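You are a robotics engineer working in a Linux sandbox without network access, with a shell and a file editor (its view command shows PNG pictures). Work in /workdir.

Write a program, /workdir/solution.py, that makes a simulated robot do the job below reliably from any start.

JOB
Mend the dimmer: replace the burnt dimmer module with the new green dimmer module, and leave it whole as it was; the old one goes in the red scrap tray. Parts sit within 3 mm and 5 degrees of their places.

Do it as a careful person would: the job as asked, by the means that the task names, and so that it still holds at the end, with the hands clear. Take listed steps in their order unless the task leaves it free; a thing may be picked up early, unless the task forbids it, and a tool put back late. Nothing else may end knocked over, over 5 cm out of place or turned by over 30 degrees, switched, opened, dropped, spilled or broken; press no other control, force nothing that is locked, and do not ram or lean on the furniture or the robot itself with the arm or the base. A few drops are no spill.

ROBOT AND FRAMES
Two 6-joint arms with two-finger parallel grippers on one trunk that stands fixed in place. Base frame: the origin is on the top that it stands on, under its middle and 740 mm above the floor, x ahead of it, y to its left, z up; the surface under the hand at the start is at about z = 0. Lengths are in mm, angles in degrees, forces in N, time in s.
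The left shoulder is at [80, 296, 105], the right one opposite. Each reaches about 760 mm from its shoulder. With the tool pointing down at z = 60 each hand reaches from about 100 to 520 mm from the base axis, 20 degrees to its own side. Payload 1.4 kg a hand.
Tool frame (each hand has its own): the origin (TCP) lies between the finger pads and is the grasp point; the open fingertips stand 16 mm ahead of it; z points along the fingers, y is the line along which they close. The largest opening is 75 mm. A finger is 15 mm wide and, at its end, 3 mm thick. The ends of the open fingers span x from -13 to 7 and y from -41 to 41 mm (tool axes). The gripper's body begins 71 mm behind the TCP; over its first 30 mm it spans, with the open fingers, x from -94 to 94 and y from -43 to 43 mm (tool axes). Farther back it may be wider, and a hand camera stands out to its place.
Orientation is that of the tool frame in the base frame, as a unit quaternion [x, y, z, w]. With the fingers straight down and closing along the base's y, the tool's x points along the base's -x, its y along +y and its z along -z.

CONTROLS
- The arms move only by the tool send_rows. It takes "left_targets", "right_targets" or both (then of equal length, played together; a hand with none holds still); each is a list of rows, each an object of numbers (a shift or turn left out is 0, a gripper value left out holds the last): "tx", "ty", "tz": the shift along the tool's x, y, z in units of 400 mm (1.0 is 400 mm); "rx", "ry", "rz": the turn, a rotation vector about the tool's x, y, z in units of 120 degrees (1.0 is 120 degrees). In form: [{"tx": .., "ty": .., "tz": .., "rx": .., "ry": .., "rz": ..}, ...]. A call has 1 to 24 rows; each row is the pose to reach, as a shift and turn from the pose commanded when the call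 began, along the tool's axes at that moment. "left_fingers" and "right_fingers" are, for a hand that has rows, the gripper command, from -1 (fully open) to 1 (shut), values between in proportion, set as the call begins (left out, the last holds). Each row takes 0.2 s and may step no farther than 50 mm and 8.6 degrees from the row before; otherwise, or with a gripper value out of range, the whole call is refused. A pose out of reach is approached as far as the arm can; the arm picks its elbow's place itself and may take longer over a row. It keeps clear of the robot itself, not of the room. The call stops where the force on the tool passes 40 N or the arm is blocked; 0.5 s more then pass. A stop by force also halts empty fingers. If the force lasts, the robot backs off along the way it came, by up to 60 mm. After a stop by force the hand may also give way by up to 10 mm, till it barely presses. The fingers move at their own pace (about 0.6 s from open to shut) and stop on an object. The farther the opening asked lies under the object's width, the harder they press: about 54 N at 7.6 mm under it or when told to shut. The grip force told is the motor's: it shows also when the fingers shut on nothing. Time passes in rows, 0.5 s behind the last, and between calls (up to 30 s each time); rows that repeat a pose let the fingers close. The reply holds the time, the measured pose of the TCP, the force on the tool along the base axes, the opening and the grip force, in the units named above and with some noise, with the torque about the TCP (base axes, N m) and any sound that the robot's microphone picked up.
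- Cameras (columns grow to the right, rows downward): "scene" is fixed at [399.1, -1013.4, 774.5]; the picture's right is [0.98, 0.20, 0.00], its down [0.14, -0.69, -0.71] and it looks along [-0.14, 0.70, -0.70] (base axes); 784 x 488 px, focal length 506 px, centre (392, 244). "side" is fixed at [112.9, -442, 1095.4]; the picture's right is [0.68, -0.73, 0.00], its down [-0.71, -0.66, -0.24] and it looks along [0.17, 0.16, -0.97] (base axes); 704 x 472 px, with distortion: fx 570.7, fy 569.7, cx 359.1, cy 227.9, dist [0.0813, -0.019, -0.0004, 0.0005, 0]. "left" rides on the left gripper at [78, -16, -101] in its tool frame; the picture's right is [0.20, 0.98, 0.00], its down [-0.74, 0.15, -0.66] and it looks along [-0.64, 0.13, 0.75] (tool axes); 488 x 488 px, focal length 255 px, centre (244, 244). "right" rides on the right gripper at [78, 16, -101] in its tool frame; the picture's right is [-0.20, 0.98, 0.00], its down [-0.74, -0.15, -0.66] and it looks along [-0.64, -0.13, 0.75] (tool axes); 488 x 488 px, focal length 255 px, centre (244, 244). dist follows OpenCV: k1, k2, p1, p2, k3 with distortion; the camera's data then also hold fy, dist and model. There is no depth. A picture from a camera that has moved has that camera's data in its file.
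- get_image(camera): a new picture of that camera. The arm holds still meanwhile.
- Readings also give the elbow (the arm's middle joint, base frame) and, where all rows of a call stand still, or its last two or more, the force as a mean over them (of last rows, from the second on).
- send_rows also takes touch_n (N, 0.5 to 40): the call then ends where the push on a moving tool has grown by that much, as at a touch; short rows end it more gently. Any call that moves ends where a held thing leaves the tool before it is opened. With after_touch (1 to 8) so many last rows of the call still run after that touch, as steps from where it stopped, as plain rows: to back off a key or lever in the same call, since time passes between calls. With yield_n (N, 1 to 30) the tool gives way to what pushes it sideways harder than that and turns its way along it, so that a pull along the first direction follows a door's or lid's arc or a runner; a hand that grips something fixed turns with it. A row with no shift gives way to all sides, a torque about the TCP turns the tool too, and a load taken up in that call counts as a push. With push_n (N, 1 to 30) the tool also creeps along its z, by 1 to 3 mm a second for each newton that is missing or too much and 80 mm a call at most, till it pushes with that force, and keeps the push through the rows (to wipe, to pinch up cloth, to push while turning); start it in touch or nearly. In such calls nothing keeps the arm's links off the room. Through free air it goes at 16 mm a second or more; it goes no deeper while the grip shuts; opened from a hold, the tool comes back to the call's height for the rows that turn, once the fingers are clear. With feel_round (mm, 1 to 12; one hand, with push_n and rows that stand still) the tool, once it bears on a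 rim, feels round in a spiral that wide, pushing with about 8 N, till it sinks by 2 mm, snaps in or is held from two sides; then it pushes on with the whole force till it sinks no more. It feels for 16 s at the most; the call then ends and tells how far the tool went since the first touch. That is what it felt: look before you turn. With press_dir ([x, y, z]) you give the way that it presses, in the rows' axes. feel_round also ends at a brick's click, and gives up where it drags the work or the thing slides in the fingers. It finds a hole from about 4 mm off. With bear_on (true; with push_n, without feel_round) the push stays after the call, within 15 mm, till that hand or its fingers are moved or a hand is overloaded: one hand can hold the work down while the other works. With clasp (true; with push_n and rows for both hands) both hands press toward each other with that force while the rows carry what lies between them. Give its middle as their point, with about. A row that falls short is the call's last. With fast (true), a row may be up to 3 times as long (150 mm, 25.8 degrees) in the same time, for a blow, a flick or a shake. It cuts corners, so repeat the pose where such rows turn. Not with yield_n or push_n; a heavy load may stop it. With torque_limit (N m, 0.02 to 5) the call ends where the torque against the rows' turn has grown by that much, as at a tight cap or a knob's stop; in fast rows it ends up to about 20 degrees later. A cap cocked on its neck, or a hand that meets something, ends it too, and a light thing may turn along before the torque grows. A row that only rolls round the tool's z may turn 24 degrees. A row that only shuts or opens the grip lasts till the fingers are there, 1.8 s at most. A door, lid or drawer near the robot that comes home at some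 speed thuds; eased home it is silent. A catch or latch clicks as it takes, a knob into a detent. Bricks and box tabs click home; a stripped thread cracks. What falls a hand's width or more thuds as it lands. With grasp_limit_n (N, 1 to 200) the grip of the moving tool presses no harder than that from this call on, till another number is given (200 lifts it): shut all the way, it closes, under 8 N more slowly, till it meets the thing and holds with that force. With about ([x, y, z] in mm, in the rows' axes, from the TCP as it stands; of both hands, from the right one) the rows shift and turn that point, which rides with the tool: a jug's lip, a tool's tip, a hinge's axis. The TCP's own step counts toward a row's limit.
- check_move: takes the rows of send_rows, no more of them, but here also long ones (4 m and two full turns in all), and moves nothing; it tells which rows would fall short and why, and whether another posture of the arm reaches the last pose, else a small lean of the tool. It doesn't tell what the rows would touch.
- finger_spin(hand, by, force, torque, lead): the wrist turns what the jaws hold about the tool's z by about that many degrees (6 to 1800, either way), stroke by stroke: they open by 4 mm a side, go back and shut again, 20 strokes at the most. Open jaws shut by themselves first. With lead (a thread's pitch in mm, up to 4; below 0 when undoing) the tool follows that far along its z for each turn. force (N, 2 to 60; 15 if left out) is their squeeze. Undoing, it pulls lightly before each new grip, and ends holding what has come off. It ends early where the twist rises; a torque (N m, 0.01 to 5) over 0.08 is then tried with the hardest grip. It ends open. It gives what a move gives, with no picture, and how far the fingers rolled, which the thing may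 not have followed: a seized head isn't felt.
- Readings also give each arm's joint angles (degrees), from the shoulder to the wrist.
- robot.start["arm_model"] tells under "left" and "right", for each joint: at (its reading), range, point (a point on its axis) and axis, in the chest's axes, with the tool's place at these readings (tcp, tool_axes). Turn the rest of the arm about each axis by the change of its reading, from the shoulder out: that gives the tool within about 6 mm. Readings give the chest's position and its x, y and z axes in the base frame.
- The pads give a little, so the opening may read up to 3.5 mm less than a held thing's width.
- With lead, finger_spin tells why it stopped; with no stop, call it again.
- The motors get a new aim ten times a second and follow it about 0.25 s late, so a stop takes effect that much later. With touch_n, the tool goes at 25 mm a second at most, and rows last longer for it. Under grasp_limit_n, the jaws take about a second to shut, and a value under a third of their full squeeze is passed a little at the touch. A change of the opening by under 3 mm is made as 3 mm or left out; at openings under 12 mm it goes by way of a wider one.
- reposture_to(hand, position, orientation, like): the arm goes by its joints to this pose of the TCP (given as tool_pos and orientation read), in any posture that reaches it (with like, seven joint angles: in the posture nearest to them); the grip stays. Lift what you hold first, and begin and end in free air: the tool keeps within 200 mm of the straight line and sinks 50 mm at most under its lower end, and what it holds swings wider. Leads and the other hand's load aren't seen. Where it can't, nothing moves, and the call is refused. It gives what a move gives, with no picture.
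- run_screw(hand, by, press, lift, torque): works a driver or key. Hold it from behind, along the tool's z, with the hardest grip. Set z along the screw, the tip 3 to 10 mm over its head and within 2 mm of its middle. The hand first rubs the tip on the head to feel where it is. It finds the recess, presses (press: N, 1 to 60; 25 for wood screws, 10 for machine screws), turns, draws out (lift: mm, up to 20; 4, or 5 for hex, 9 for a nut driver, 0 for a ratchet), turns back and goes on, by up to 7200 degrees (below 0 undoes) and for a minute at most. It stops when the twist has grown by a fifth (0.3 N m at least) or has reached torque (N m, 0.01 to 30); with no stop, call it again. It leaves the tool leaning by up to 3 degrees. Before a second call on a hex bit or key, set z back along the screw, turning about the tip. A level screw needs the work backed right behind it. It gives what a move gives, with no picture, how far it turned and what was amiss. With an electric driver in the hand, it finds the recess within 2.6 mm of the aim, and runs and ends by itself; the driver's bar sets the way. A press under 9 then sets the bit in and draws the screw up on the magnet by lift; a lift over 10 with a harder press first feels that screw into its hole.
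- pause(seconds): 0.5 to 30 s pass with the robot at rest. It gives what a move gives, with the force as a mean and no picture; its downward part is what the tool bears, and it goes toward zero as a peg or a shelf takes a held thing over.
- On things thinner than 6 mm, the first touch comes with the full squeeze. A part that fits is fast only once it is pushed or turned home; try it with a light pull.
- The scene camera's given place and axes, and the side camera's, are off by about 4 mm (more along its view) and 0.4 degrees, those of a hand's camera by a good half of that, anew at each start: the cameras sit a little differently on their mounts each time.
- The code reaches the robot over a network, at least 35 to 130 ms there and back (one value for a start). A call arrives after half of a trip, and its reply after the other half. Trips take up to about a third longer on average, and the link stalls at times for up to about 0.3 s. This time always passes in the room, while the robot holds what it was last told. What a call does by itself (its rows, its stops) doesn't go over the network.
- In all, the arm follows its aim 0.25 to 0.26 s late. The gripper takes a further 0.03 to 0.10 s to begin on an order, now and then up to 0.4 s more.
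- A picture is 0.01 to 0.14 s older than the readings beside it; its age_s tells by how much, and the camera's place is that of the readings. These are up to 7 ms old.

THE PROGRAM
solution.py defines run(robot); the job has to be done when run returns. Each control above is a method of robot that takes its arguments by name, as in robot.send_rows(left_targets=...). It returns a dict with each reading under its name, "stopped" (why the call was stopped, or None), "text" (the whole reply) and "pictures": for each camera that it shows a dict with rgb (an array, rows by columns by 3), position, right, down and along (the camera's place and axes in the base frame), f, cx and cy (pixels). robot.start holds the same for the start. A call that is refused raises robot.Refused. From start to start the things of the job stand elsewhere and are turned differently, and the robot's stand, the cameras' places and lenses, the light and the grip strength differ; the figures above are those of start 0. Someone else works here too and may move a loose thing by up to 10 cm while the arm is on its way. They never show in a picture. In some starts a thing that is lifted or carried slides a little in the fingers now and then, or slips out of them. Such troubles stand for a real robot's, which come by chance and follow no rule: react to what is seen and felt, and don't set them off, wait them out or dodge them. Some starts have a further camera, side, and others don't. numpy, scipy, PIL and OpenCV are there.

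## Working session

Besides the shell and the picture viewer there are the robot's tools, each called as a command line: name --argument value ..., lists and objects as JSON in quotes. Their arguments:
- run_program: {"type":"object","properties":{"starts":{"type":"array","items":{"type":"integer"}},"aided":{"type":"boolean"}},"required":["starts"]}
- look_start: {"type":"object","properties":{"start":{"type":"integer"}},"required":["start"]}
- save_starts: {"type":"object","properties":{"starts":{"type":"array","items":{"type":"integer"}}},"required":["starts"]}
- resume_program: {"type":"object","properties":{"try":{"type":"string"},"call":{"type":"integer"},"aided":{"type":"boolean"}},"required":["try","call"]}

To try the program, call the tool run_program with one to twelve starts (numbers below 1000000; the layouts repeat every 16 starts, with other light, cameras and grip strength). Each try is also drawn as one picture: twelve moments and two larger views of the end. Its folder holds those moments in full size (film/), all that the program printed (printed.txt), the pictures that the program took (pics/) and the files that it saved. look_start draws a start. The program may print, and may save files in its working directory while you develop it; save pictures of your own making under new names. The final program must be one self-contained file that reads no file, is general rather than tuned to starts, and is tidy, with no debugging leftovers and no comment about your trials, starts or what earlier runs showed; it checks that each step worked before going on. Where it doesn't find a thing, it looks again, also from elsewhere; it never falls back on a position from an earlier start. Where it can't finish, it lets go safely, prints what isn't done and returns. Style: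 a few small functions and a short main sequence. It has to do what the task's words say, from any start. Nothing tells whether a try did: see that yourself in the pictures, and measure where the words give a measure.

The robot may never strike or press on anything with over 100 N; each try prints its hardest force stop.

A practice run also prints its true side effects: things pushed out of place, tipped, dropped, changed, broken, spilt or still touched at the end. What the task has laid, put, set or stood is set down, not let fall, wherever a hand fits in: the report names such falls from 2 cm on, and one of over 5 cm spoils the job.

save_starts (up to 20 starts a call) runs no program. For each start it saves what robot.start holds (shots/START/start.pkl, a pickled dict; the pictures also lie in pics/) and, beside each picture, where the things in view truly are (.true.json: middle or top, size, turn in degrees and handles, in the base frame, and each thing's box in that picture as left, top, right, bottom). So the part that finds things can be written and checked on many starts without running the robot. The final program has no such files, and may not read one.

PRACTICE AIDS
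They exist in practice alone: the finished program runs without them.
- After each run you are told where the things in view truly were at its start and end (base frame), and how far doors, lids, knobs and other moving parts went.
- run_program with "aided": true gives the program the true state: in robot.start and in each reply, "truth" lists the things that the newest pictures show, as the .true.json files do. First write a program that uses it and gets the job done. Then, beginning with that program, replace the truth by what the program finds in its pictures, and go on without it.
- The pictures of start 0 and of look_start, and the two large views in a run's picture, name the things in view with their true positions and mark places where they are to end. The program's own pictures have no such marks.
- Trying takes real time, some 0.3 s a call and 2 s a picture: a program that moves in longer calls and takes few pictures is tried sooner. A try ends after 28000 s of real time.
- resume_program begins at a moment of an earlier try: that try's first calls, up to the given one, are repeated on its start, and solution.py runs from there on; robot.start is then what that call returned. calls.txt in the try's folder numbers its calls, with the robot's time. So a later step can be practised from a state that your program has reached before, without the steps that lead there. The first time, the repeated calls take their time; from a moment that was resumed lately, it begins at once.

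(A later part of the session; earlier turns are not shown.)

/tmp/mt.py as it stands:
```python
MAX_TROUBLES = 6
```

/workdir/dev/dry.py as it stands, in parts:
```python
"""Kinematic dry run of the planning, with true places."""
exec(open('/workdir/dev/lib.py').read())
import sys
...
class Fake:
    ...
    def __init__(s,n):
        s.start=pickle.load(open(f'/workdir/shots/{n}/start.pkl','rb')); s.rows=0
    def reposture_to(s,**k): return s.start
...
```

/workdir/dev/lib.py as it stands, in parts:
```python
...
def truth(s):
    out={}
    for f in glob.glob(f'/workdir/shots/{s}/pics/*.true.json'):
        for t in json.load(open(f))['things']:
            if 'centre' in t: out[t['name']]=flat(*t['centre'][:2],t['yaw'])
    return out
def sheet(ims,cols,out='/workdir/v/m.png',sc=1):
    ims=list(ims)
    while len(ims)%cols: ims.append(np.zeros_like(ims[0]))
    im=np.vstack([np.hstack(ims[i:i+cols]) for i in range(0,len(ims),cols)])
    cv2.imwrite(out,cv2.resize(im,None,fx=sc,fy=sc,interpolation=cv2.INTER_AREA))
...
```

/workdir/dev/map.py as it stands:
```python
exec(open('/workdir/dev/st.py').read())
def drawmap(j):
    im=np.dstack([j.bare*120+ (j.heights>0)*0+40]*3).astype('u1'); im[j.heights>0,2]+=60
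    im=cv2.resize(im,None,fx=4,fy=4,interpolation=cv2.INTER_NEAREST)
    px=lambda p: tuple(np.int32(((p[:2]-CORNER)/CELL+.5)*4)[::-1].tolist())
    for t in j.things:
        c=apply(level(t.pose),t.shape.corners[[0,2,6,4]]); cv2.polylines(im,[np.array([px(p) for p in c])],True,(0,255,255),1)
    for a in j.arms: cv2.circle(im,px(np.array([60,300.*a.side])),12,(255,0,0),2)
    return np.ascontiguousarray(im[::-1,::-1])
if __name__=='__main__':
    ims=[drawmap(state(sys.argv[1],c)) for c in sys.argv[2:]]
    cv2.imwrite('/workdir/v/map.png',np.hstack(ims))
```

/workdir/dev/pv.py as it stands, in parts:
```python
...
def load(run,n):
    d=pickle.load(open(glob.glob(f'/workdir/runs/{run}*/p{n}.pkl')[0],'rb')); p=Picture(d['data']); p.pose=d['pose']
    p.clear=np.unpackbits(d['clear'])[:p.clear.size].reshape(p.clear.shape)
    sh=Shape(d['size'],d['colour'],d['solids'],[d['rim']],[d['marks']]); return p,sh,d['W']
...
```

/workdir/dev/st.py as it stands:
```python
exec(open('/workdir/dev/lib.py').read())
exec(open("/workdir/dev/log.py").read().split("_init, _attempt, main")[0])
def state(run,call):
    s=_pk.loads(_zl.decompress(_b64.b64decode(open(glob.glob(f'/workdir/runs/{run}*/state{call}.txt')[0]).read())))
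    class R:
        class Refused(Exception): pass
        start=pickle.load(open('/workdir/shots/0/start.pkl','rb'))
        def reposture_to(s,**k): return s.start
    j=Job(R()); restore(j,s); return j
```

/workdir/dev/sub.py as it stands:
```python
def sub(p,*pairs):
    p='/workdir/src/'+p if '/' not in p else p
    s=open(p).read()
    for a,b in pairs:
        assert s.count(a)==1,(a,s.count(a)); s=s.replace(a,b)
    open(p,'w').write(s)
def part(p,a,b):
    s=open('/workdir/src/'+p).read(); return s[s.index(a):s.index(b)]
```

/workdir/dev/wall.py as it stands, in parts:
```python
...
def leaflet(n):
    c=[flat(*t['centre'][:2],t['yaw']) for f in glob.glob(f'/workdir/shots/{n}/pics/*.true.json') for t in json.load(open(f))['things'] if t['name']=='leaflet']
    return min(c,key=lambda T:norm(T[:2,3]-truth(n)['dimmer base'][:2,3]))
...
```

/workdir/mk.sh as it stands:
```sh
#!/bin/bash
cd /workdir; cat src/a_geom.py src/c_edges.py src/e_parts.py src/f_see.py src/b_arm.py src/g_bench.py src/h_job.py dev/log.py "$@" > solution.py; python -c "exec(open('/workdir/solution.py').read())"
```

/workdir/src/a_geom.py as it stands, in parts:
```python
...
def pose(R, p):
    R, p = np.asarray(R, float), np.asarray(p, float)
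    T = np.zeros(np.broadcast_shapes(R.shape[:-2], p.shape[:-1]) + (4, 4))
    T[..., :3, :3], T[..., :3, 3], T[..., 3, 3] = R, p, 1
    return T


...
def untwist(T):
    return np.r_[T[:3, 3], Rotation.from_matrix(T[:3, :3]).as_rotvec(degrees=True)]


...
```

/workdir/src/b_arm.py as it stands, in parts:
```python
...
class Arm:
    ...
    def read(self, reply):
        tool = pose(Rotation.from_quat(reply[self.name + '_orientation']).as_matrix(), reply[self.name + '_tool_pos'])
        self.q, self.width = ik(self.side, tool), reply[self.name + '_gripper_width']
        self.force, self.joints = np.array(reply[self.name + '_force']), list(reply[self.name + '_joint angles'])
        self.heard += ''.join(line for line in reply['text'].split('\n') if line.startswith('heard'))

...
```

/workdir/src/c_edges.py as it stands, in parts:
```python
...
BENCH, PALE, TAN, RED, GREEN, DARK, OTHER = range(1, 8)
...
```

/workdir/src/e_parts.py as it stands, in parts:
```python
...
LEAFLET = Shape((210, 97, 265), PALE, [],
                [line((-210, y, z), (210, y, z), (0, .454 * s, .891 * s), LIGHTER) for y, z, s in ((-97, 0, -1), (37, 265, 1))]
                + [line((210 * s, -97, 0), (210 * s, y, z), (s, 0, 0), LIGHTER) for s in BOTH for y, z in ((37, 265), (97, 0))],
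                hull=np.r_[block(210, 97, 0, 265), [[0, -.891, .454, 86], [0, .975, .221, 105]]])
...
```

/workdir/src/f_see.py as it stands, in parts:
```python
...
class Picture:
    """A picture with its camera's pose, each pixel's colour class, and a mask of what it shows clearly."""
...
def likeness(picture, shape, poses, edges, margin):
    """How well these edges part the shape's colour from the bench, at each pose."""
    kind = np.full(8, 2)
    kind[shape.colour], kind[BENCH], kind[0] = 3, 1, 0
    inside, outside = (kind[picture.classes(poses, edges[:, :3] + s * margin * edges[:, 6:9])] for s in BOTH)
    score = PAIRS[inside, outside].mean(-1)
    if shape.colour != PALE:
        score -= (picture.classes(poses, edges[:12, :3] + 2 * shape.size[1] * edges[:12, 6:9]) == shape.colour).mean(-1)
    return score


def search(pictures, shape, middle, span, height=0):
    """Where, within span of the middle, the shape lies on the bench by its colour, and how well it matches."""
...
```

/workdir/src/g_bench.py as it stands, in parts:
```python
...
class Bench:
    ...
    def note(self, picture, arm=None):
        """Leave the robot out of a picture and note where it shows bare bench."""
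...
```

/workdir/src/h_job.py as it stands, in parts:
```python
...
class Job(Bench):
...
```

```bash
cd /workdir; head -12 runs/053_start336/log.txt | cut -c1-250; head -5 runs/053_start336/calls.txt | cut -c1-300; ls runs/053_start336/film runs/053_start336/pics; grep -h "learn" runs/053_start304/log.txt runs/053_start331/log.txt | sed 's/  */ /g' | cut -c1-130 | head -40
```

```text
STEP find the things  call 2 t 1.6
  travel left spread 20 least 29.63 ends 29.63 high 0.0 
      !! 3 send_rows [] stopped in row 7 (left hand): the arm was blocked; the commanded pose is now the measured one
  stop [ 0.4 -0.4 -1.2] [-0.01 -0.01  0.02 -0.    0.   -0.01] 
trouble: the left arm was stopped: stopped in row 7 (left hand): the arm was blocked; the commanded pose is now the measured one
    at call 3
      true: base [ 454 -552    6] y-72 t0 | green module [ 275 -348   20] y-43 t0 | cover [ 454 -552   21] y-72 t0 | knob [ 454 -552   43] y-72 t0
  travel left spread 20 least 29.63 ends 29.63 high 0.0 
      !! 4 send_rows [] stopped in row 4 (left hand): the arm was blocked (forearm on something outside); the commanded pose is now the measured one
  stop [-0.7  0.2 -0.7] [-0.03 -0.    0.   -0.    0.   -0.03] 
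trouble: the left arm was stopped: stopped in row 4 (left hand): the arm was blocked (forearm on something outside); the commanded pose is now the measured one
    at call 4
1 0.8 s reposture_to
2 1.6 s reposture_to
3 3.6 s send_rows
4 5.3 s send_rows
5 7.0 s send_rows
runs/053_start336/film:
00_0s.png
01_0s.png
02_5s.png
03_5s.png
04_5s.png
05_5s.png
06_12s.png
07_12s.png
08_12s.png
09_12s.png
10_15s.png
11_15s.png

runs/053_start336/pics:
000_left.json
000_left.png
000_right.json
000_right.png
000_scene.json
000_scene.png
000_side.json
000_side.png
 learn right 0.75 [3.64 4.29 1.63 2.15 0.13 0.27] [ 0.32 0.18 0. 0.92 -1.07 -0.37] 
 learn right 0.25 [-0.87 0.81 0.41 0.73 0.32 0.15] [ 0.39 0.22 0. 0.96 -1.4 -0.46] 
 learn right 0.51 [-0.91 -3.25 -1.18 -0.94 0.6 -0.33] [ 0.42 0.13 0. 0.55 -1.42 -0.72] 
 learn left 6.64 [15.23 13.88 17.49 8.33 -1.07 1.13] [ 0.96 1.56 0. 4.76 -0.02 -1.8 ] 
 learn right 6.36 [-8.85 18.95 0.83 -1.46 0.01 -2.43] [ 0.92 0.01 0. 0.95 -1.64 -0.92] 
 learn right 1.54 [ 0.27 -0.56 0.9 -1.78 -0.16 0.29] [ 1.02 -0.01 0. 0.73 -2.01 -1.38] 
 learn left 1.85 [12.12 -1.13 2.72 1.29 -0.61 1.91] [ 1.53 1.73 0. 5.58 -0.19 -1.19] 
 learn left 4.41 [15.66 9.84 2.73 -0.2 1.08 0.54] [ 2.15 1.91 0. 5.59 -0.24 -1.07] 
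 learn left 0.64 [ 0.77 3.13 2.2 0.3 1.01 -0.04] [ 2.31 2.06 0. 5.83 -0.43 -1.03] 
 learn right 0.71 [ 3.97 3.81 1.13 0.7 -0.89 -0.45] [ 1.03 -0.05 0. 0.26 -1.91 -1.41] 
 learn right 1.2 [-6.87 6.84 0.59 -0.47 0.19 -0.97] [ 1.21 -0.06 0. 0.51 -2.01 -1.34] 
 learn right 0.23 [ 1.22 -0.26 1.51 -0.17 -0.62 -0.12] [ 1.21 -0.05 0. 0.26 -2. -1.36] 
 learn right 0.14 [-1.25 1.72 0.58 -0.14 -0.32 0.12] [ 1.16 -0.06 0. 0.25 -1.93 -1.34] 
 learn right 0.33 [-0.94 -0.91 2. 0.53 -0.31 0.35] [ 1.07 0.02 0. 0.19 -1.8 -1.39] 
 learn right 0.56 [ 1.57 0.99 1.44 -0.96 -0.1 0.03] [ 1.18 0.04 0. 0.01 -2. -1.29] 
 learn right 0.43 [ 0.22 -0.13 0.88 -0.89 0.08 -0.15] [ 1.25 0.06 0. -0.08 -2.23 -1.24] 
 learn right 0.12 [ 1.3 1.01 1.09 -0.33 -0.15 -0.11] [ 1.31 0.08 0. -0.2 -2.28 -1.2 ] 
 learn right 0.19 [-1.55 0.61 0.96 -0.3 0.5 -0.01] [ 1.35 0.14 0. -0.08 -2.39 -1.17] 
 learn right 0.29 [ 0.98 2.64 0.29 0.63 -0.47 0.07] [ 1.33 0.18 0. 0.11 -2.23 -1.35] 
 learn right 7.25 [-4.25 -8.4 -0.07 3.8 2.53 0.14] [-0.51 0.88 0. 1.82 -0.16 -0.69] 
 learn right 1.98 [ 4.14 4.75 0.25 2.19 -0.1 -0.39] [-0.4 1.08 0. 2.51 0.31 -0.79] 
 learn left 4.58 [ -2.38 -21.29 6.13 1.62 0.66 2.43] [-0.92 -0. 0. 1.09 0.76 2.72] 
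 learn right 2.18 [ 2.67 8.56 2.13 0.93 -1.77 0. ] [-0.61 1.3 0. 3.04 -0.06 -0.83] 
 learn right 1.95 [ 0.94 0.71 2.68 1.21 -1.73 -0.08] [-0.59 1.57 0. 3.49 -0.22 -1.27] 
 learn right 0.45 [-1.47 -2.03 -1.41 0.24 -0.73 0.04] [-0.53 1.58 0. 3.67 -0.23 -1.18] 
 learn right 8.53 [ 21.96 -17.6 -3.22 -0.23 -2.43 -0.81] [-1.06 1.33 0. 2.46 -0.53 -1.2 ] 
 learn right 0.87 [ 1.06 -2.84 -1.52 0.43 1.09 0.2 ] [-1.23 1.37 0. 2.73 -0.4 -1.22] 
 learn right 5.54 [-11.94 -16.76 -4.28 -0.7 -1.02 -0.22] [-0.81 1.3 0. 2.5 -0.13 -0.69] 
 learn right 3.18 [ 7.1 0.11 3.37 1.31 -2.29 -0.87] [-0.71 1.55 0. 3.33 -0.25 -0.93] 
 learn right 0.47 [ 1.91 0.07 1.21 0.37 -0.97 -0.18] [-0.69 1.65 0. 3.64 -0.28 -0.96] 
 learn right 1.04 [-1.02 -0.66 -7.11 0.23 0.2 -0.69] [-0.62 1.31 0. 3.78 -0.31 -0.99] 
 learn right 0.25 [-2.43 -0.34 -0.3 -0.59 -0.03 0.67] [-0.7 1.31 0. 3.71 -0.14 -0.94] 
 learn right 0.49 [ 1.23 0.75 0.35 0.59 -0.87 -0.27] [-0.67 1.4 0. 4. -0.26 -0.92] 
 learn right 0.12 [-1.62 -0.07 0.12 0.18 -0.34 0.17] [-0.68 1.44 0. 4.04 -0.29 -0.89] 
 learn right 0.16 [ 0.98 -1.5 -0.87 0.42 -0.19 -0.18] [-0.6 1.43 0. 4.15 -0.36 -0.85] 
 learn right 0.1 [-0.55 1.7 -0.53 0.29 -0.23 0.2 ] [-0.63 1.43 0. 4.23 -0.44 -0.83] 
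```

View /workdir/runs/053_start336/film.png

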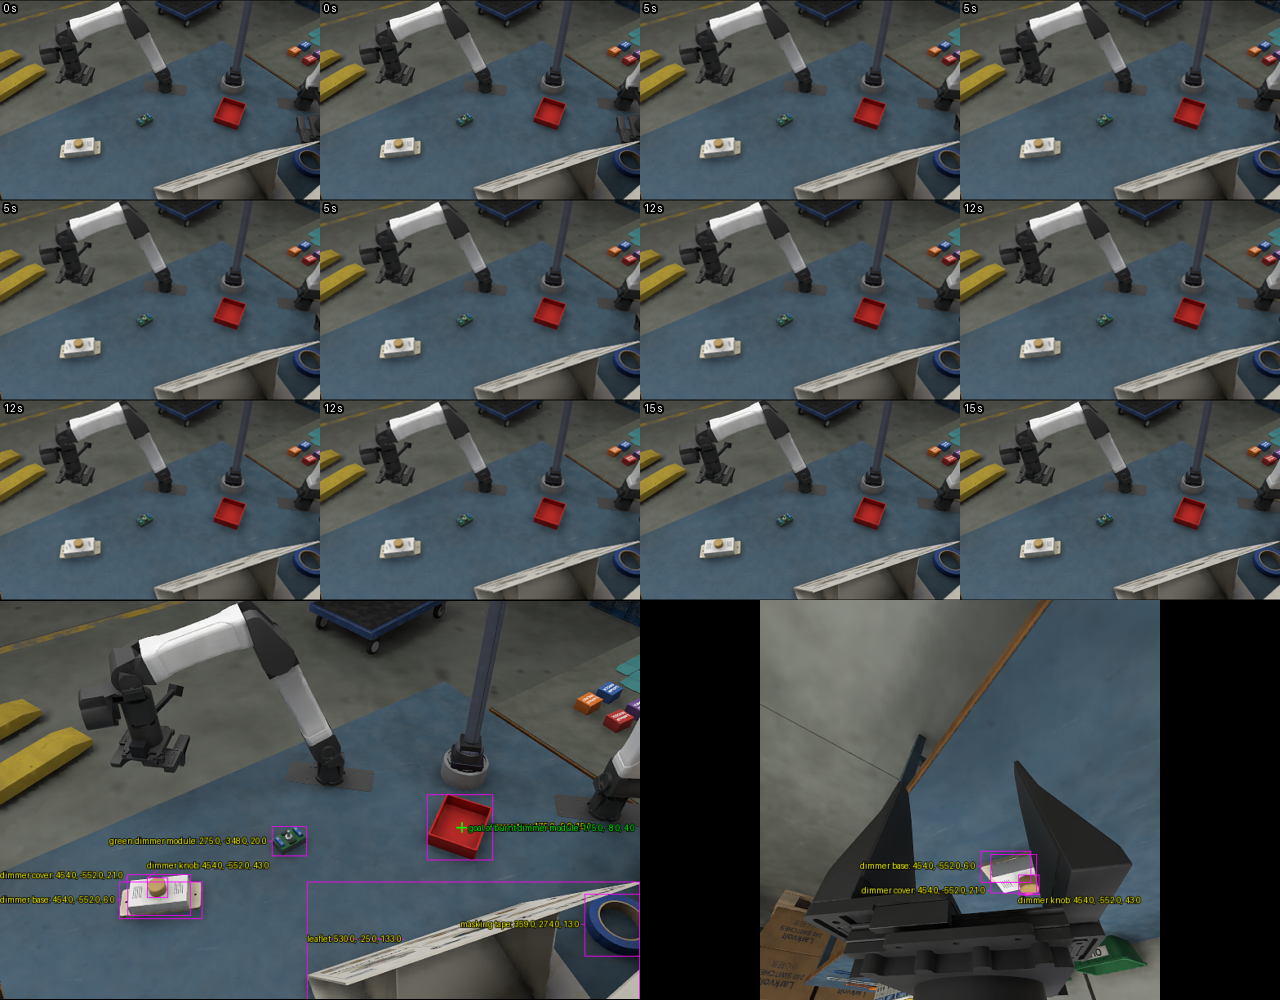

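```bash
cd /workdir; cat > /tmp/a.py <<'E'
exec(open('/workdir/dev/map.py').read().split("if __name__")[0])
j=state('053_start336',3)
print('leaflet',untwist(j.leaflet.pose),'wall',j.wall[0][10],j.wall[1][[0,10,20]]); 
for a in j.arms: print(a.name,a.q,a.pose[:3,3])
j2=state('053_start304',28) if glob.glob('/workdir/runs/053_start304/state28.txt') else None
if j2: print('304 leaflet',untwist(j2.leaflet.pose),'wall',j2.wall[0][10],j2.wall[1][[0,10,20]],[a.q for a in j2.arms])
ims=[cv2.resize(cv2.imread(f'/workdir/runs/053_start336/pics/000_{n}.png'),(784,488)) for n in ('scene','side','left')]+[cv2.resize(drawmap(j),(784,488))]
sheet(ims,2)
E
python /tmp/a.py
```

```text
leaflet [612.31 -26.61   0.     0.     0.   119.33] wall [-0.87 -0.49  0.  ] [314.13 317.99 415.19]
left [  0.39  -0.6  101.41  74.29   0.56  -8.09] [306.3 297.1 138.8]
right [-62.1   21.9   79.98  77.61  -0.27 -61.76] [ 189.7 -629.5  117.9]
304 leaflet [533.81 -22.3    0.     0.     0.   -59.79] wall [0.86 0.5  0.  ] [764.61 567.11 507.5 ] [array([ 59.86, -44.2 ,  95.35,  69.95,   0.41,   0.78]), array([-43.94, -12.8 , 124.46,  68.22,   0.3 ,  -6.64])]
```

View /workdir/v/m.png

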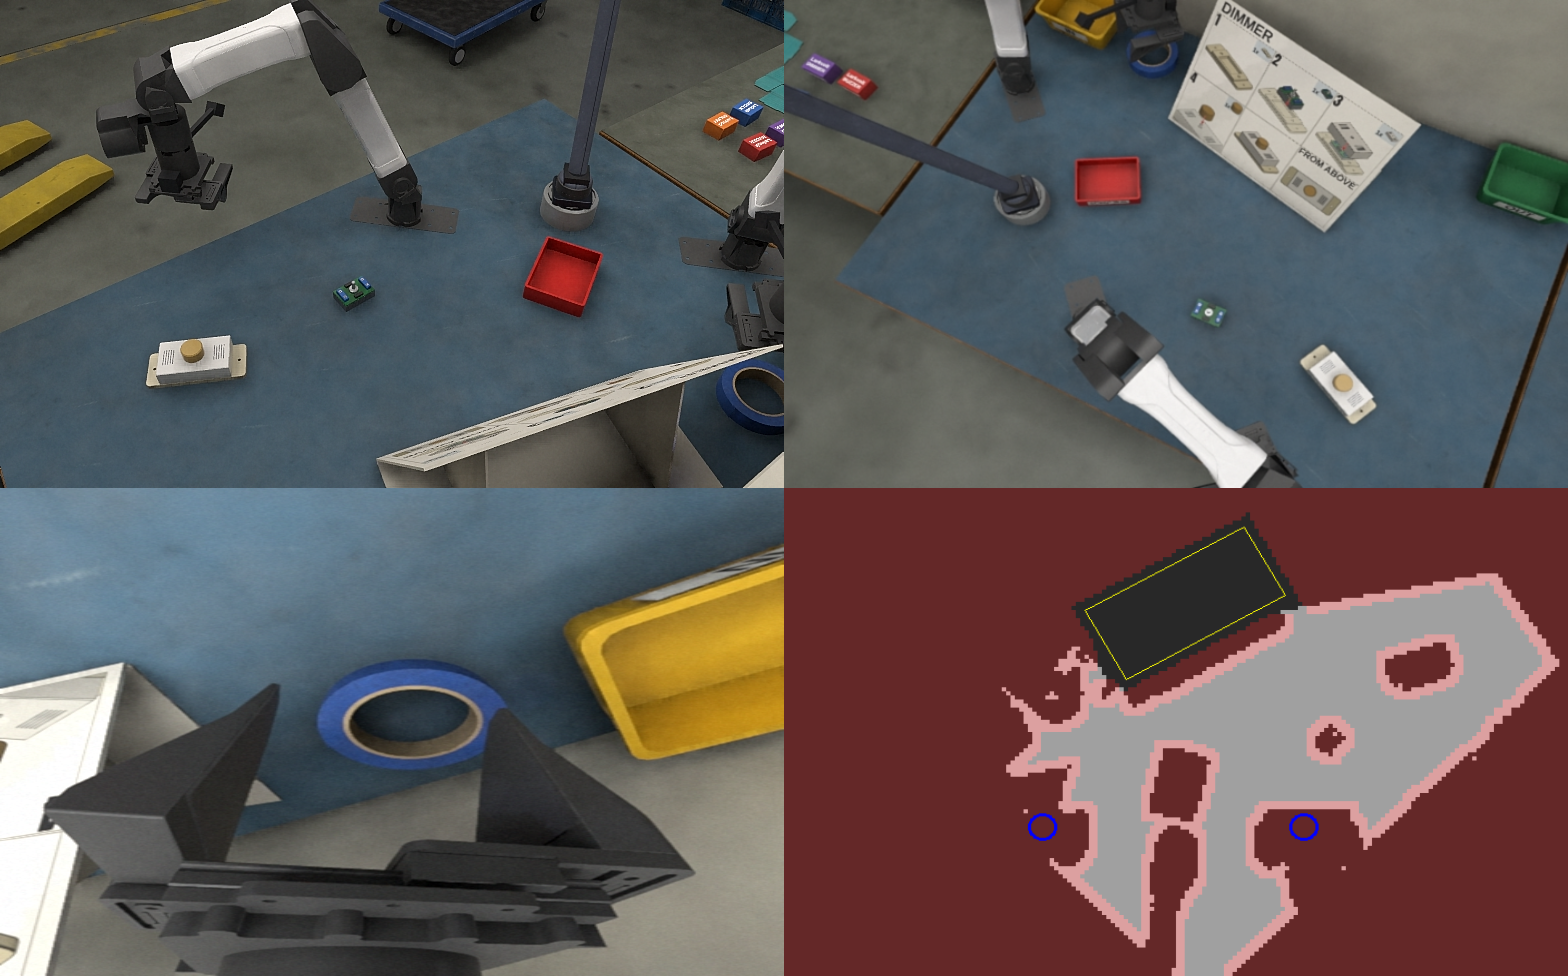

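```bash
cd /workdir; cat > /tmp/e.py <<'E'
exec(open('/workdir/dev/sub.py').read())
sub('f_see.py',('''    if shape.colour != PALE:
''','''    if shape is LEAFLET:    # it faces the robot
        score *= (poses[..., :3, 1] * poses[..., :3, 3]).sum(-1) > 0
    if shape.colour != PALE:
'''))
E
python /tmp/e.py; cat > dev/leaf.py <<'E'
exec(open('/workdir/dev/lib.py').read())
def log(*a,**k): pass
class Fake:
    class Refused(Exception): pass
    def __init__(s,n): s.start=pickle.load(open(f'/workdir/shots/{n}/start.pkl','rb'))
    def reposture_to(s,**k): return s.start
for n in sorted(S,key=lambda n:n%16):
    t=truth(n); j=Job(Fake(n)); P=[j.note(Picture(j.robot.start['pictures'][c])) for c in ('side','scene')]+[j.note(a.picture,a) for a in j.arms]
    o=f'{n%16:2d} {n:6d} face {t["leaflet"][:3,1]@t["leaflet"][:3,3]:4.0f}'; bad=False
    for k in (0,1):
        T,s=search(P[k:],LEAFLET,(350,0),(420,750)); e=untwist(inv(t['leaflet'])@T)[[0,1,5]]; o+=f'  {s:.2f} {e.round(0)}'; bad|=abs(e[:2]).max()>20 or abs(e[2])>5
    if bad or n<16: print(o,'BAD'*int(bad))
E
time python dev/leaf.py
```

```text
 0      0 face  446  0.56 [ 4. -4. -0.]  0.45 [-1. 13.  0.] 
 1      1 face  476  0.49 [5. 3. 1.]  0.27 [1. 4. 1.] 
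 2      2 face  301  0.61 [2. 7. 1.]  0.29 [-12.  -2.   1.] 
 3      3 face  344  0.47 [-0.  1. -0.]  0.41 [ 2.  0. -1.] 
 4      4 face  201  0.55 [-5.  8.  1.]  0.53 [-6.  7.  1.] 
 4     20 face  201  0.48 [ 3. -1.  1.]  0.24 [214. 500.  83.] BAD
 5      5 face  550  0.58 [ 7. -2.  0.]  0.43 [-7.  1.  0.] 
 5  17461 face  550  0.47 [-1. 23. -0.]  0.40 [-0. 11. -0.] BAD
 6      6 face  590  0.47 [-5.  3.  1.]  0.35 [-5. 15.  0.] 
 7      7 face  542  0.45 [ 2. -1.  0.]  0.36 [ 2. -4.  1.] 
 8      8 face  391  0.61 [ 3. 15.  1.]  0.43 [ 2. 15.  0.] 
 9      9 face  495  0.45 [1. 2. 0.]  0.41 [ -5. -13.   0.] 
10     10 face  580  0.50 [-2. -0. -0.]  0.38 [-3. -0. -1.] 
11     11 face  396  0.60 [-8.  1.  0.]  0.41 [-1.  6. -0.] 
12     12 face  581  0.73 [-4. -2.  1.]  0.27 [-3. -8.  1.] 
13     13 face  382  0.46 [5. 3. 1.]  0.25 [-12.  21.  -1.] BAD
13     29 face  382  0.43 [-0. -3.  1.]  0.40 [-22.  21.   1.] BAD
14     14 face  651  0.39 [ 3.  3. -2.]  0.29 [11.  6.  1.] 
15     15 face  492  0.61 [-2.  4. -0.]  0.38 [ 3.  5. -0.] 
real	0m37.975s
user	0m36.970s
sys	0m0.296s
```

save_starts --starts '[336,352,368,384]'

```text
shots/336: start.pkl, pics/000_scene.true.json, pics/000_right.true.json, pics/000_left.true.json, pics/000_side.true.json
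shots/352: start.pkl, pics/000_scene.true.json, pics/000_right.true.json, pics/000_left.true.json, pics/000_side.true.json
shots/368: start.pkl, pics/000_scene.true.json, pics/000_right.true.json, pics/000_left.true.json, pics/000_side.true.json
shots/384: start.pkl, pics/000_scene.true.json, pics/000_right.true.json, pics/000_left.true.json, pics/000_side.true.json
```

```bash
cd /workdir; sed -i 's/^for n in sorted(S,key=lambda n:n%16):/for n in [int(a) for a in sys.argv[1:]] or sorted(S,key=lambda n:n%16):/; s/if bad or n<16:/if bad or n<16 or sys.argv[1:]:/' dev/leaf.py; python dev/leaf.py 336 352 368 384; ./mk.sh /tmp/mt.py; sed -n 280,310p runs/053_start314/log.txt | grep -v "true:" | cut -c1-150
```

```text
 0    336 face  446  0.66 [5. 5. 1.]  0.15 [12.  9.  0.] 
 0    352 face  446  0.57 [ 2. -2. -0.]  0.37 [-8. -8.  0.] 
 0    368 face  446  0.64 [ 4. -1. -0.]  0.47 [3. 1. 1.] 
 0    384 face  446  0.59 [-0.  1.  1.]  0.46 [ 0. -9.  1.] 
  travel right spread 20 least 32.09 ends 32.09 high 0.0 
  spot dimmer 0.93 [283.18 124.95   0.9    0.23  -0.97 121.17] [p60]
  learn right 0.35 [-1.71 -0.38  0.9  -0.6  -0.56 -0.03] [ 1.09 -0.26  0.   -2.93 -1.23  2.96] 
check new module 0.89 [ 0.86  0.32 -1.14  1.08 -0.42  0.09] [p61]
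STEP fit the cover  call 242 t 515.3
choose cover [(20, 'left'), (60, 'left'), (-105, 'left'), (40, 'left'), (-32, 'left'), (23, 'right'), (-45, 'right')] 
  travel right spread 20 least 29.54 ends 29.54 high 0.0 
  travel left spread 20 least 29.59 ends 29.59 high 0.0 
  spot cover 0.91 [198.77  35.75   1.24  -1.28   1.72  29.53] [p62]
  learn left 54.13 [ 15.12 -71.1    1.24  -0.79   1.97  -0.13] [ 0.67  0.29  0.   -0.88  0.51 -0.89] 
trouble: the cover has moved
    at call 248
choose cover [(23, 'left'), (63, 'left'), (3, 'left'), (43, 'left'), (-28, 'left'), (-27, 'left'), (20, 'right'), (8, 'right'), (-65, 'right'), (-116,
  travel left spread 20 least 33.88 ends 33.88 high 0.0 
  spot cover 1.0 [202.09  38.49   1.58  -0.77   0.64  30.73] [p63]
  learn left 0.82 [ 4.24  0.76  1.58 -0.58  0.8   1.21] [ 0.43  0.44  0.   -0.79  0.65 -0.83] 
  offset 1.0 [   0.27    1.02   43.37 -179.71   -0.1    -0.12] [-0.2 -1.   1. ] [p64]
    miss [-0.26  1.02 -1.63 -0.29 -0.08  0.06] 
take cover left 58.1 [-0.2  -0.76  1.32 -0.02  0.04 -0.31] 
  held cover 0.99 [-0.29  0.17 19.77] [-0.48 -0.17 -0.09  0.49  0.04 -0.11] 
  travel left spread 12 least 18.28 ends 19.69 high 6.79 
  held cover 0.84 [-0.33  0.39 19.88] [-0.03 -0.22 -0.11 -0.36  0.    0.16] 
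  spot dimmer 0.91 [280.01 122.91  -0.11  -0.17  -1.22 120.61] [p65]
```

run_program --starts '[400,401,402,403,404,405,406,407,408,409,410,411]' --aided true

```text
start 400: the program ran to its end; ended at 515 s after 266 calls; force stops 0; side effects: none; picture: runs/055_start400/film.png
truly, at the start (base frame, mm): dimmer base middle [454.0, -552.0, 6.0], turned -72.0 degrees; green dimmer module middle [275.0, -348.0, 20.0], turned -43.0 degrees; dimmer cover middle [454.0, -552.0, 21.0], turned -72.0 degrees; dimmer knob middle [454.0, -552.0, 43.0], turned -72.0 degrees; red scrap tray top [175.0, -8.0, 4.0], turned -15.0 degrees; masking tape middle [359.0, 274.0, 13.0], turned 39.0 degrees; bench bin middle [246.0, 416.0, 30.0], turned -47.0 degrees; scrap tray middle [175.0, -8.0, 15.0], turned -15.0 degrees; leaflet middle [530.0, -25.0, 133.0], turned -60.0 degrees
truly, at the end (base frame, mm): dimmer base middle [448.0, -552.0, 6.0], turned -74.0 degrees; green dimmer module middle [449.0, -552.0, 24.0], turned 106.0 degrees; dimmer cover middle [448.0, -552.0, 21.0], turned -74.0 degrees; dimmer knob middle [448.0, -552.0, 43.0], turned -73.0 degrees; burnt dimmer module middle [175.0, -9.0, 24.0], turned 164.0 degrees; red scrap tray top [175.0, -8.0, 4.0], turned -15.0 degrees; bench bin middle [246.0, 416.0, 30.0], turned -47.0 degrees; masking tape middle [359.0, 274.0, 13.0], turned 39.0 degrees
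calls 266 clock 514.5

start 401: the program ran to its end; ended at 386 s after 198 calls; force stops 0; side effects: dim module is still touched; picture: runs/055_start401/film.png
truly, at the start (base frame, mm): dimmer base middle [224.0, 183.0, 6.0], turned -127.0 degrees; green dimmer module middle [222.0, -40.0, 20.0], turned -120.0 degrees; dimmer cover middle [224.0, 183.0, 21.0], turned -127.0 degrees; dimmer knob middle [224.0, 183.0, 43.0], turned -127.0 degrees; red scrap tray top [123.0, 561.0, 4.0], turned -80.0 degrees; leaflet middle [496.0, 109.0, 133.0], turned -98.0 degrees; bench bin middle [668.0, -280.0, 30.0], turned -88.0 degrees; masking tape middle [648.0, 540.0, 13.0], turned -6.0 degrees; scrap tray middle [123.0, 561.0, 15.0], turned -80.0 degrees
truly, at the end (base frame, mm): dimmer base middle [209.0, 96.0, 6.0], turned -90.0 degrees; green dimmer module middle [226.0, -39.0, 26.0], turned -119.0 degrees; dimmer cover middle [387.0, -237.0, 13.0], turned -90.0 degrees; dimmer knob middle [268.0, -183.0, 9.0], turned -150.0 degrees; burnt dimmer module middle [253.0, 120.0, 25.0], turned -90.0 degrees; red scrap tray top [123.0, 561.0, 4.0], turned -80.0 degrees; leaflet middle [496.0, 109.0, 133.0], turned -98.0 degrees
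stopped early
L93 put the burnt module in the tray | trouble: the left arm was stopped: stopped in row 4 (left hand): the held thing left the tool; the commanded pose is now the measu
L121 put the burnt module in the tray | trouble: the burnt module is not where it was expected
L146 put the burnt module in the tray | trouble: the burnt module is not where it was seen
L171 put the burnt module in the tray | trouble: the burnt module is not where it was seen
L190 put the burnt module in the tray | trouble: the burnt module is not where it was expected
L223 put the burnt module in the tray | trouble: the left arm was stopped: stopped in row 5 (left hand): the held thing left the tool; the commanded pose is now the measu
calls 198 clock 386.4

start 402: the program ran to its end; ended at 486 s after 236 calls; force stops 0; side effects: none; picture: runs/055_start402/film.png
truly, at the start (base frame, mm): dimmer base middle [284.0, 252.0, 6.0], turned -55.0 degrees; green dimmer module middle [100.0, 54.0, 20.0], turned 103.0 degrees; dimmer cover middle [284.0, 252.0, 21.0], turned -55.0 degrees; dimmer knob middle [284.0, 252.0, 43.0], turned -55.0 degrees; red scrap tray top [503.0, 394.0, 4.0], turned -135.0 degrees; scrap tray middle [503.0, 394.0, 15.0], turned -135.0 degrees; leaflet middle [550.0, -26.0, 133.0], turned -150.0 degrees; bench bin middle [274.0, -458.0, 30.0], turned -133.0 degrees
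truly, at the end (base frame, mm): dimmer base middle [282.0, 248.0, 6.0], turned -54.0 degrees; green dimmer module middle [282.0, 248.0, 24.0], turned 127.0 degrees; dimmer cover middle [282.0, 248.0, 21.0], turned -54.0 degrees; dimmer knob middle [282.0, 248.0, 43.0], turned -53.0 degrees; burnt dimmer module middle [495.0, 385.0, 24.0], turned -105.0 degrees; red scrap tray top [503.0, 394.0, 4.0], turned -135.0 degrees; bench bin middle [274.0, -458.0, 30.0], turned -133.0 degrees; scrap tray middle [503.0, 394.0, 15.0], turned -135.0 degrees; leaflet middle [550.0, -26.0, 133.0], turned -150.0 degrees
L108 fit the new module | trouble: the new module has moved
calls 236 clock 486.2

start 403: the program ran to its end; ended at 412 s after 212 calls; force stops 0; side effects: none; picture: runs/055_start403/film.png
truly, at the start (base frame, mm): dimmer base middle [238.0, -284.0, 6.0], turned -100.0 degrees; green dimmer module middle [374.0, -162.0, 20.0], turned -115.0 degrees; dimmer cover middle [238.0, -284.0, 21.0], turned -100.0 degrees; dimmer knob middle [238.0, -284.0, 43.0], turned -100.0 degrees; red scrap tray top [153.0, 42.0, 4.0], turned -13.0 degrees; masking tape middle [359.0, 345.0, 13.0], turned 39.0 degrees; leaflet middle [570.0, -40.0, 133.0], turned -41.0 degrees; bench bin middle [246.0, 486.0, 30.0], turned -47.0 degrees; scrap tray middle [153.0, 42.0, 15.0], turned -13.0 degrees
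truly, at the end (base frame, mm): dimmer base middle [241.0, -279.0, 6.0], turned -102.0 degrees; green dimmer module middle [240.0, -279.0, 24.0], turned 78.0 degrees; dimmer cover middle [241.0, -279.0, 21.0], turned -102.0 degrees; dimmer knob middle [241.0, -279.0, 43.0], turned -102.0 degrees; burnt dimmer module middle [151.0, 42.0, 24.0], turned -11.0 degrees; red scrap tray top [153.0, 42.0, 4.0], turned -13.0 degrees; masking tape middle [359.0, 345.0, 13.0], turned 39.0 degrees; bench bin middle [246.0, 486.0, 30.0], turned -47.0 degrees; scrap tray middle [153.0, 42.0, 15.0], turned -13.0 degrees
calls 212 clock 412.1

start 404: the program ran to its end; ended at 454 s after 236 calls; force stops 0; side effects: none; picture: runs/055_start404/film.png
truly, at the start (base frame, mm): dimmer base middle [275.0, 187.0, 6.0], turned -143.0 degrees; green dimmer module middle [247.0, 48.0, 20.0], turned -112.0 degrees; dimmer cover middle [275.0, 187.0, 21.0], turned -143.0 degrees; dimmer knob middle [275.0, 187.0, 43.0], turned -143.0 degrees; red scrap tray top [697.0, 162.0, 4.0], turned -178.0 degrees; leaflet middle [539.0, -136.0, 133.0], turned -173.0 degrees; scrap tray middle [697.0, 162.0, 15.0], turned -178.0 degrees; masking tape middle [740.0, -348.0, 13.0], turned -96.0 degrees
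truly, at the end (base frame, mm): dimmer base middle [271.0, 187.0, 6.0], turned -142.0 degrees; green dimmer module middle [271.0, 186.0, 24.0], turned -142.0 degrees; dimmer cover middle [271.0, 187.0, 21.0], turned -141.0 degrees; dimmer knob middle [271.0, 187.0, 43.0], turned -142.0 degrees; burnt dimmer module middle [692.0, 160.0, 24.0], turned 4.0 degrees; red scrap tray top [697.0, 162.0, 4.0], turned -178.0 degrees; leaflet middle [539.0, -136.0, 133.0], turned -173.0 degrees
L160 fit the cover | trouble: the cover has moved
calls 236 clock 453.6

start 405: the program ran to its end; ended at 424 s after 219 calls; force stops 0; side effects: none; picture: runs/055_start405/film.png
truly, at the start (base frame, mm): dimmer base middle [264.0, -342.0, 6.0], turned -26.0 degrees; green dimmer module middle [351.0, -526.0, 20.0], turned -93.0 degrees; dimmer cover middle [264.0, -342.0, 21.0], turned -26.0 degrees; dimmer knob middle [264.0, -342.0, 43.0], turned -26.0 degrees; red scrap tray top [182.0, -141.0, 4.0], turned -46.0 degrees; leaflet middle [578.0, -161.0, 133.0], turned -82.0 degrees; scrap tray middle [182.0, -141.0, 15.0], turned -46.0 degrees; masking tape middle [698.0, 190.0, 13.0], turned -6.0 degrees; bench bin middle [718.0, 370.0, 30.0], turned -92.0 degrees
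truly, at the end (base frame, mm): dimmer base middle [293.0, -34.0, 6.0], turned 61.0 degrees; green dimmer module middle [351.0, -526.0, 20.0], turned -93.0 degrees; dimmer cover middle [297.0, -272.0, 13.0], turned 61.0 degrees; dimmer knob middle [387.0, -181.0, 9.0], turned 1.0 degrees; burnt dimmer module middle [227.0, -37.0, 19.0], turned 78.0 degrees; red scrap tray top [181.0, -141.0, 4.0], turned -46.0 degrees; leaflet middle [578.0, -161.0, 133.0], turned -82.0 degrees; scrap tray middle [181.0, -141.0, 15.0], turned -46.0 degrees; bench bin middle [718.0, -630.0, 30.0], turned -88.0 degrees
stopped early
L102 put the burnt module in the tray | trouble: the right arm was stopped: stopped in row 6 (right hand): the held thing left the tool; the commanded pose is now the mea
L117 put the burnt module in the tray | trouble: the right arm was stopped: stopped in row 8 (right hand): the held thing left the tool; the commanded pose is now the mea
L142 put the burnt module in the tray | trouble: the burnt module is not where it was expected
L195 put the burnt module in the tray | trouble: the burnt module is not where it was expected
L232 put the burnt module in the tray | trouble: the burnt module is not where it was expected
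L260 put the burnt module in the tray | trouble: the burnt module is not where it was expected
calls 219 clock 423.7

start 406: the program ran to its end; ended at 552 s after 264 calls; force stops 1, the hardest at 40 N; side effects: none; picture: runs/055_start406/film.png
truly, at the start (base frame, mm): dimmer base middle [229.0, -214.0, 6.0], turned -121.0 degrees; green dimmer module middle [314.0, -373.0, 20.0], turned -150.0 degrees; dimmer cover middle [229.0, -214.0, 21.0], turned -121.0 degrees; dimmer knob middle [229.0, -214.0, 43.0], turned -121.0 degrees; red scrap tray top [344.0, 290.0, 4.0], turned -102.0 degrees; scrap tray middle [344.0, 290.0, 15.0], turned -102.0 degrees; masking tape middle [698.0, 290.0, 13.0], turned -6.0 degrees; leaflet middle [600.0, -13.0, 133.0], turned -102.0 degrees; bench bin middle [718.0, 470.0, 30.0], turned -92.0 degrees; bench bin middle [718.0, -530.0, 30.0], turned -88.0 degrees
truly, at the end (base frame, mm): dimmer base middle [229.0, -216.0, 6.0], turned -121.0 degrees; green dimmer module middle [229.0, -216.0, 24.0], turned -121.0 degrees; dimmer cover middle [229.0, -216.0, 21.0], turned -121.0 degrees; dimmer knob middle [229.0, -216.0, 43.0], turned -120.0 degrees; burnt dimmer module middle [344.0, 299.0, 24.0], turned 81.0 degrees; red scrap tray top [344.0, 290.0, 4.0], turned -102.0 degrees; scrap tray middle [344.0, 290.0, 15.0], turned -102.0 degrees
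calls 264 clock 552.0

start 407: the program ran to its end; ended at 372 s after 192 calls; force stops 0; side effects: none; picture: runs/055_start407/film.png
truly, at the start (base frame, mm): dimmer base middle [248.0, -112.0, 6.0], turned -104.0 degrees; green dimmer module middle [326.0, -431.0, 20.0], turned -6.0 degrees; dimmer cover middle [248.0, -112.0, 21.0], turned -104.0 degrees; dimmer knob middle [248.0, -112.0, 43.0], turned -104.0 degrees; red scrap tray top [267.0, 354.0, 4.0], turned -58.0 degrees; scrap tray middle [267.0, 354.0, 15.0], turned -58.0 degrees; leaflet middle [551.0, -57.0, 133.0], turned -108.0 degrees; masking tape middle [648.0, 340.0, 13.0], turned -6.0 degrees; bench bin middle [668.0, 520.0, 30.0], turned -92.0 degrees; bench bin middle [668.0, -480.0, 30.0], turned -88.0 degrees
truly, at the end (base frame, mm): dimmer base middle [247.0, -103.0, 6.0], turned -104.0 degrees; green dimmer module middle [247.0, -103.0, 24.0], turned 76.0 degrees; dimmer cover middle [247.0, -103.0, 21.0], turned -104.0 degrees; dimmer knob middle [247.0, -103.0, 43.0], turned -103.0 degrees; burnt dimmer module middle [273.0, 343.0, 24.0], turned -58.0 degrees; red scrap tray top [267.0, 354.0, 4.0], turned -58.0 degrees; scrap tray middle [267.0, 354.0, 15.0], turned -58.0 degrees
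calls 192 clock 371.9

start 408: the program ran to its end; ended at 407 s after 223 calls; force stops 0; side effects: none; picture: runs/055_start408/film.png
truly, at the start (base frame, mm): dimmer base middle [337.0, -217.0, 6.0], turned -112.0 degrees; green dimmer module middle [398.0, -437.0, 20.0], turned 120.0 degrees; dimmer cover middle [337.0, -217.0, 21.0], turned -112.0 degrees; dimmer knob middle [337.0, -217.0, 43.0], turned -112.0 degrees; red scrap tray top [183.0, 23.0, 4.0], turned -32.0 degrees; masking tape middle [359.0, 274.0, 13.0], turned 39.0 degrees; bench bin middle [246.0, 416.0, 30.0], turned -47.0 degrees; leaflet middle [567.0, -46.0, 133.0], turned -48.0 degrees; scrap tray middle [183.0, 23.0, 15.0], turned -32.0 degrees
truly, at the end (base frame, mm): dimmer base middle [333.0, -220.0, 6.0], turned -112.0 degrees; green dimmer module middle [333.0, -220.0, 24.0], turned -112.0 degrees; dimmer cover middle [333.0, -220.0, 21.0], turned -112.0 degrees; dimmer knob middle [333.0, -220.0, 43.0], turned -110.0 degrees; burnt dimmer module middle [184.0, 22.0, 24.0], turned -2.0 degrees; red scrap tray top [183.0, 23.0, 4.0], turned -32.0 degrees; masking tape middle [359.0, 274.0, 13.0], turned 39.0 degrees; bench bin middle [246.0, 416.0, 30.0], turned -47.0 degrees; scrap tray middle [183.0, 23.0, 15.0], turned -32.0 degrees; leaflet middle [567.0, -46.0, 133.0], turned -48.0 degrees
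calls 223 clock 406.7

start 409: the program ran to its end; ended at 365 s after 188 calls; force stops 0; side effects: none; picture: runs/055_start409/film.png
truly, at the start (base frame, mm): dimmer base middle [207.0, -42.0, 6.0], turned -50.0 degrees; green dimmer module middle [289.0, -404.0, 20.0], turned -138.0 degrees; dimmer cover middle [207.0, -42.0, 21.0], turned -50.0 degrees; dimmer knob middle [207.0, -42.0, 43.0], turned -50.0 degrees; red scrap tray top [211.0, 200.0, 4.0], turned -125.0 degrees; scrap tray middle [211.0, 200.0, 15.0], turned -125.0 degrees; leaflet middle [495.0, -50.0, 133.0], turned -90.0 degrees; masking tape middle [648.0, 290.0, 13.0], turned -6.0 degrees; bench bin middle [668.0, 470.0, 30.0], turned -92.0 degrees; bench bin middle [668.0, -530.0, 30.0], turned -88.0 degrees
truly, at the end (base frame, mm): dimmer base middle [202.0, -37.0, 6.0], turned -49.0 degrees; green dimmer module middle [202.0, -37.0, 24.0], turned -49.0 degrees; dimmer cover middle [202.0, -37.0, 21.0], turned -49.0 degrees; dimmer knob middle [202.0, -37.0, 43.0], turned -49.0 degrees; burnt dimmer module middle [210.0, 201.0, 24.0], turned 56.0 degrees; red scrap tray top [211.0, 200.0, 4.0], turned -125.0 degrees; scrap tray middle [211.0, 200.0, 15.0], turned -125.0 degrees
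calls 188 clock 365.0

start 410: the program ran to its end; ended at 444 s after 218 calls; force stops 0; side effects: none; picture: runs/055_start410/film.png
truly, at the start (base frame, mm): dimmer base middle [400.0, -76.0, 6.0], turned -96.0 degrees; green dimmer module middle [235.0, -141.0, 20.0], turned -156.0 degrees; dimmer cover middle [400.0, -76.0, 21.0], turned -96.0 degrees; dimmer knob middle [400.0, -76.0, 43.0], turned -96.0 degrees; red scrap tray top [265.0, 319.0, 4.0], turned -66.0 degrees; scrap tray middle [265.0, 319.0, 15.0], turned -66.0 degrees; leaflet middle [579.0, -84.0, 133.0], turned -91.0 degrees; masking tape middle [698.0, 290.0, 13.0], turned -6.0 degrees; bench bin middle [718.0, 470.0, 30.0], turned -92.0 degrees; bench bin middle [718.0, -530.0, 30.0], turned -88.0 degrees
truly, at the end (base frame, mm): dimmer base middle [397.0, -76.0, 6.0], turned -96.0 degrees; green dimmer module middle [397.0, -76.0, 24.0], turned -96.0 degrees; dimmer cover middle [397.0, -76.0, 21.0], turned -96.0 degrees; dimmer knob middle [397.0, -76.0, 43.0], turned -96.0 degrees; burnt dimmer module middle [266.0, 318.0, 24.0], turned 115.0 degrees; red scrap tray top [265.0, 319.0, 4.0], turned -66.0 degrees; scrap tray middle [265.0, 319.0, 15.0], turned -66.0 degrees
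calls 218 clock 443.9

start 411: the program ran to its end; ended at 600 s after 285 calls; force stops 0; side effects: none; picture: runs/055_start411/film.png
truly, at the start (base frame, mm): dimmer base middle [372.0, -249.0, 6.0], turned -109.0 degrees; green dimmer module middle [484.0, -344.0, 20.0], turned 158.0 degrees; dimmer cover middle [372.0, -249.0, 21.0], turned -109.0 degrees; dimmer knob middle [372.0, -249.0, 43.0], turned -109.0 degrees; red scrap tray top [278.0, -85.0, 4.0], turned 33.0 degrees; masking tape middle [288.0, 416.0, 13.0], turned 39.0 degrees; scrap tray middle [278.0, -85.0, 15.0], turned 33.0 degrees; bench bin middle [175.0, 557.0, 30.0], turned -47.0 degrees; leaflet middle [506.0, 69.0, 133.0], turned -43.0 degrees
truly, at the end (base frame, mm): dimmer base middle [385.0, -241.0, 6.0], turned -110.0 degrees; green dimmer module middle [384.0, -240.0, 24.0], turned -109.0 degrees; dimmer cover middle [385.0, -241.0, 21.0], turned -109.0 degrees; dimmer knob middle [385.0, -241.0, 43.0], turned -110.0 degrees; burnt dimmer module middle [266.0, -96.0, 24.0], turned -177.0 degrees; red scrap tray top [278.0, -85.0, 4.0], turned 33.0 degrees; bench bin middle [175.0, 557.0, 30.0], turned -47.0 degrees; masking tape middle [288.0, 416.0, 13.0], turned 39.0 degrees
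calls 285 clock 600.4
```

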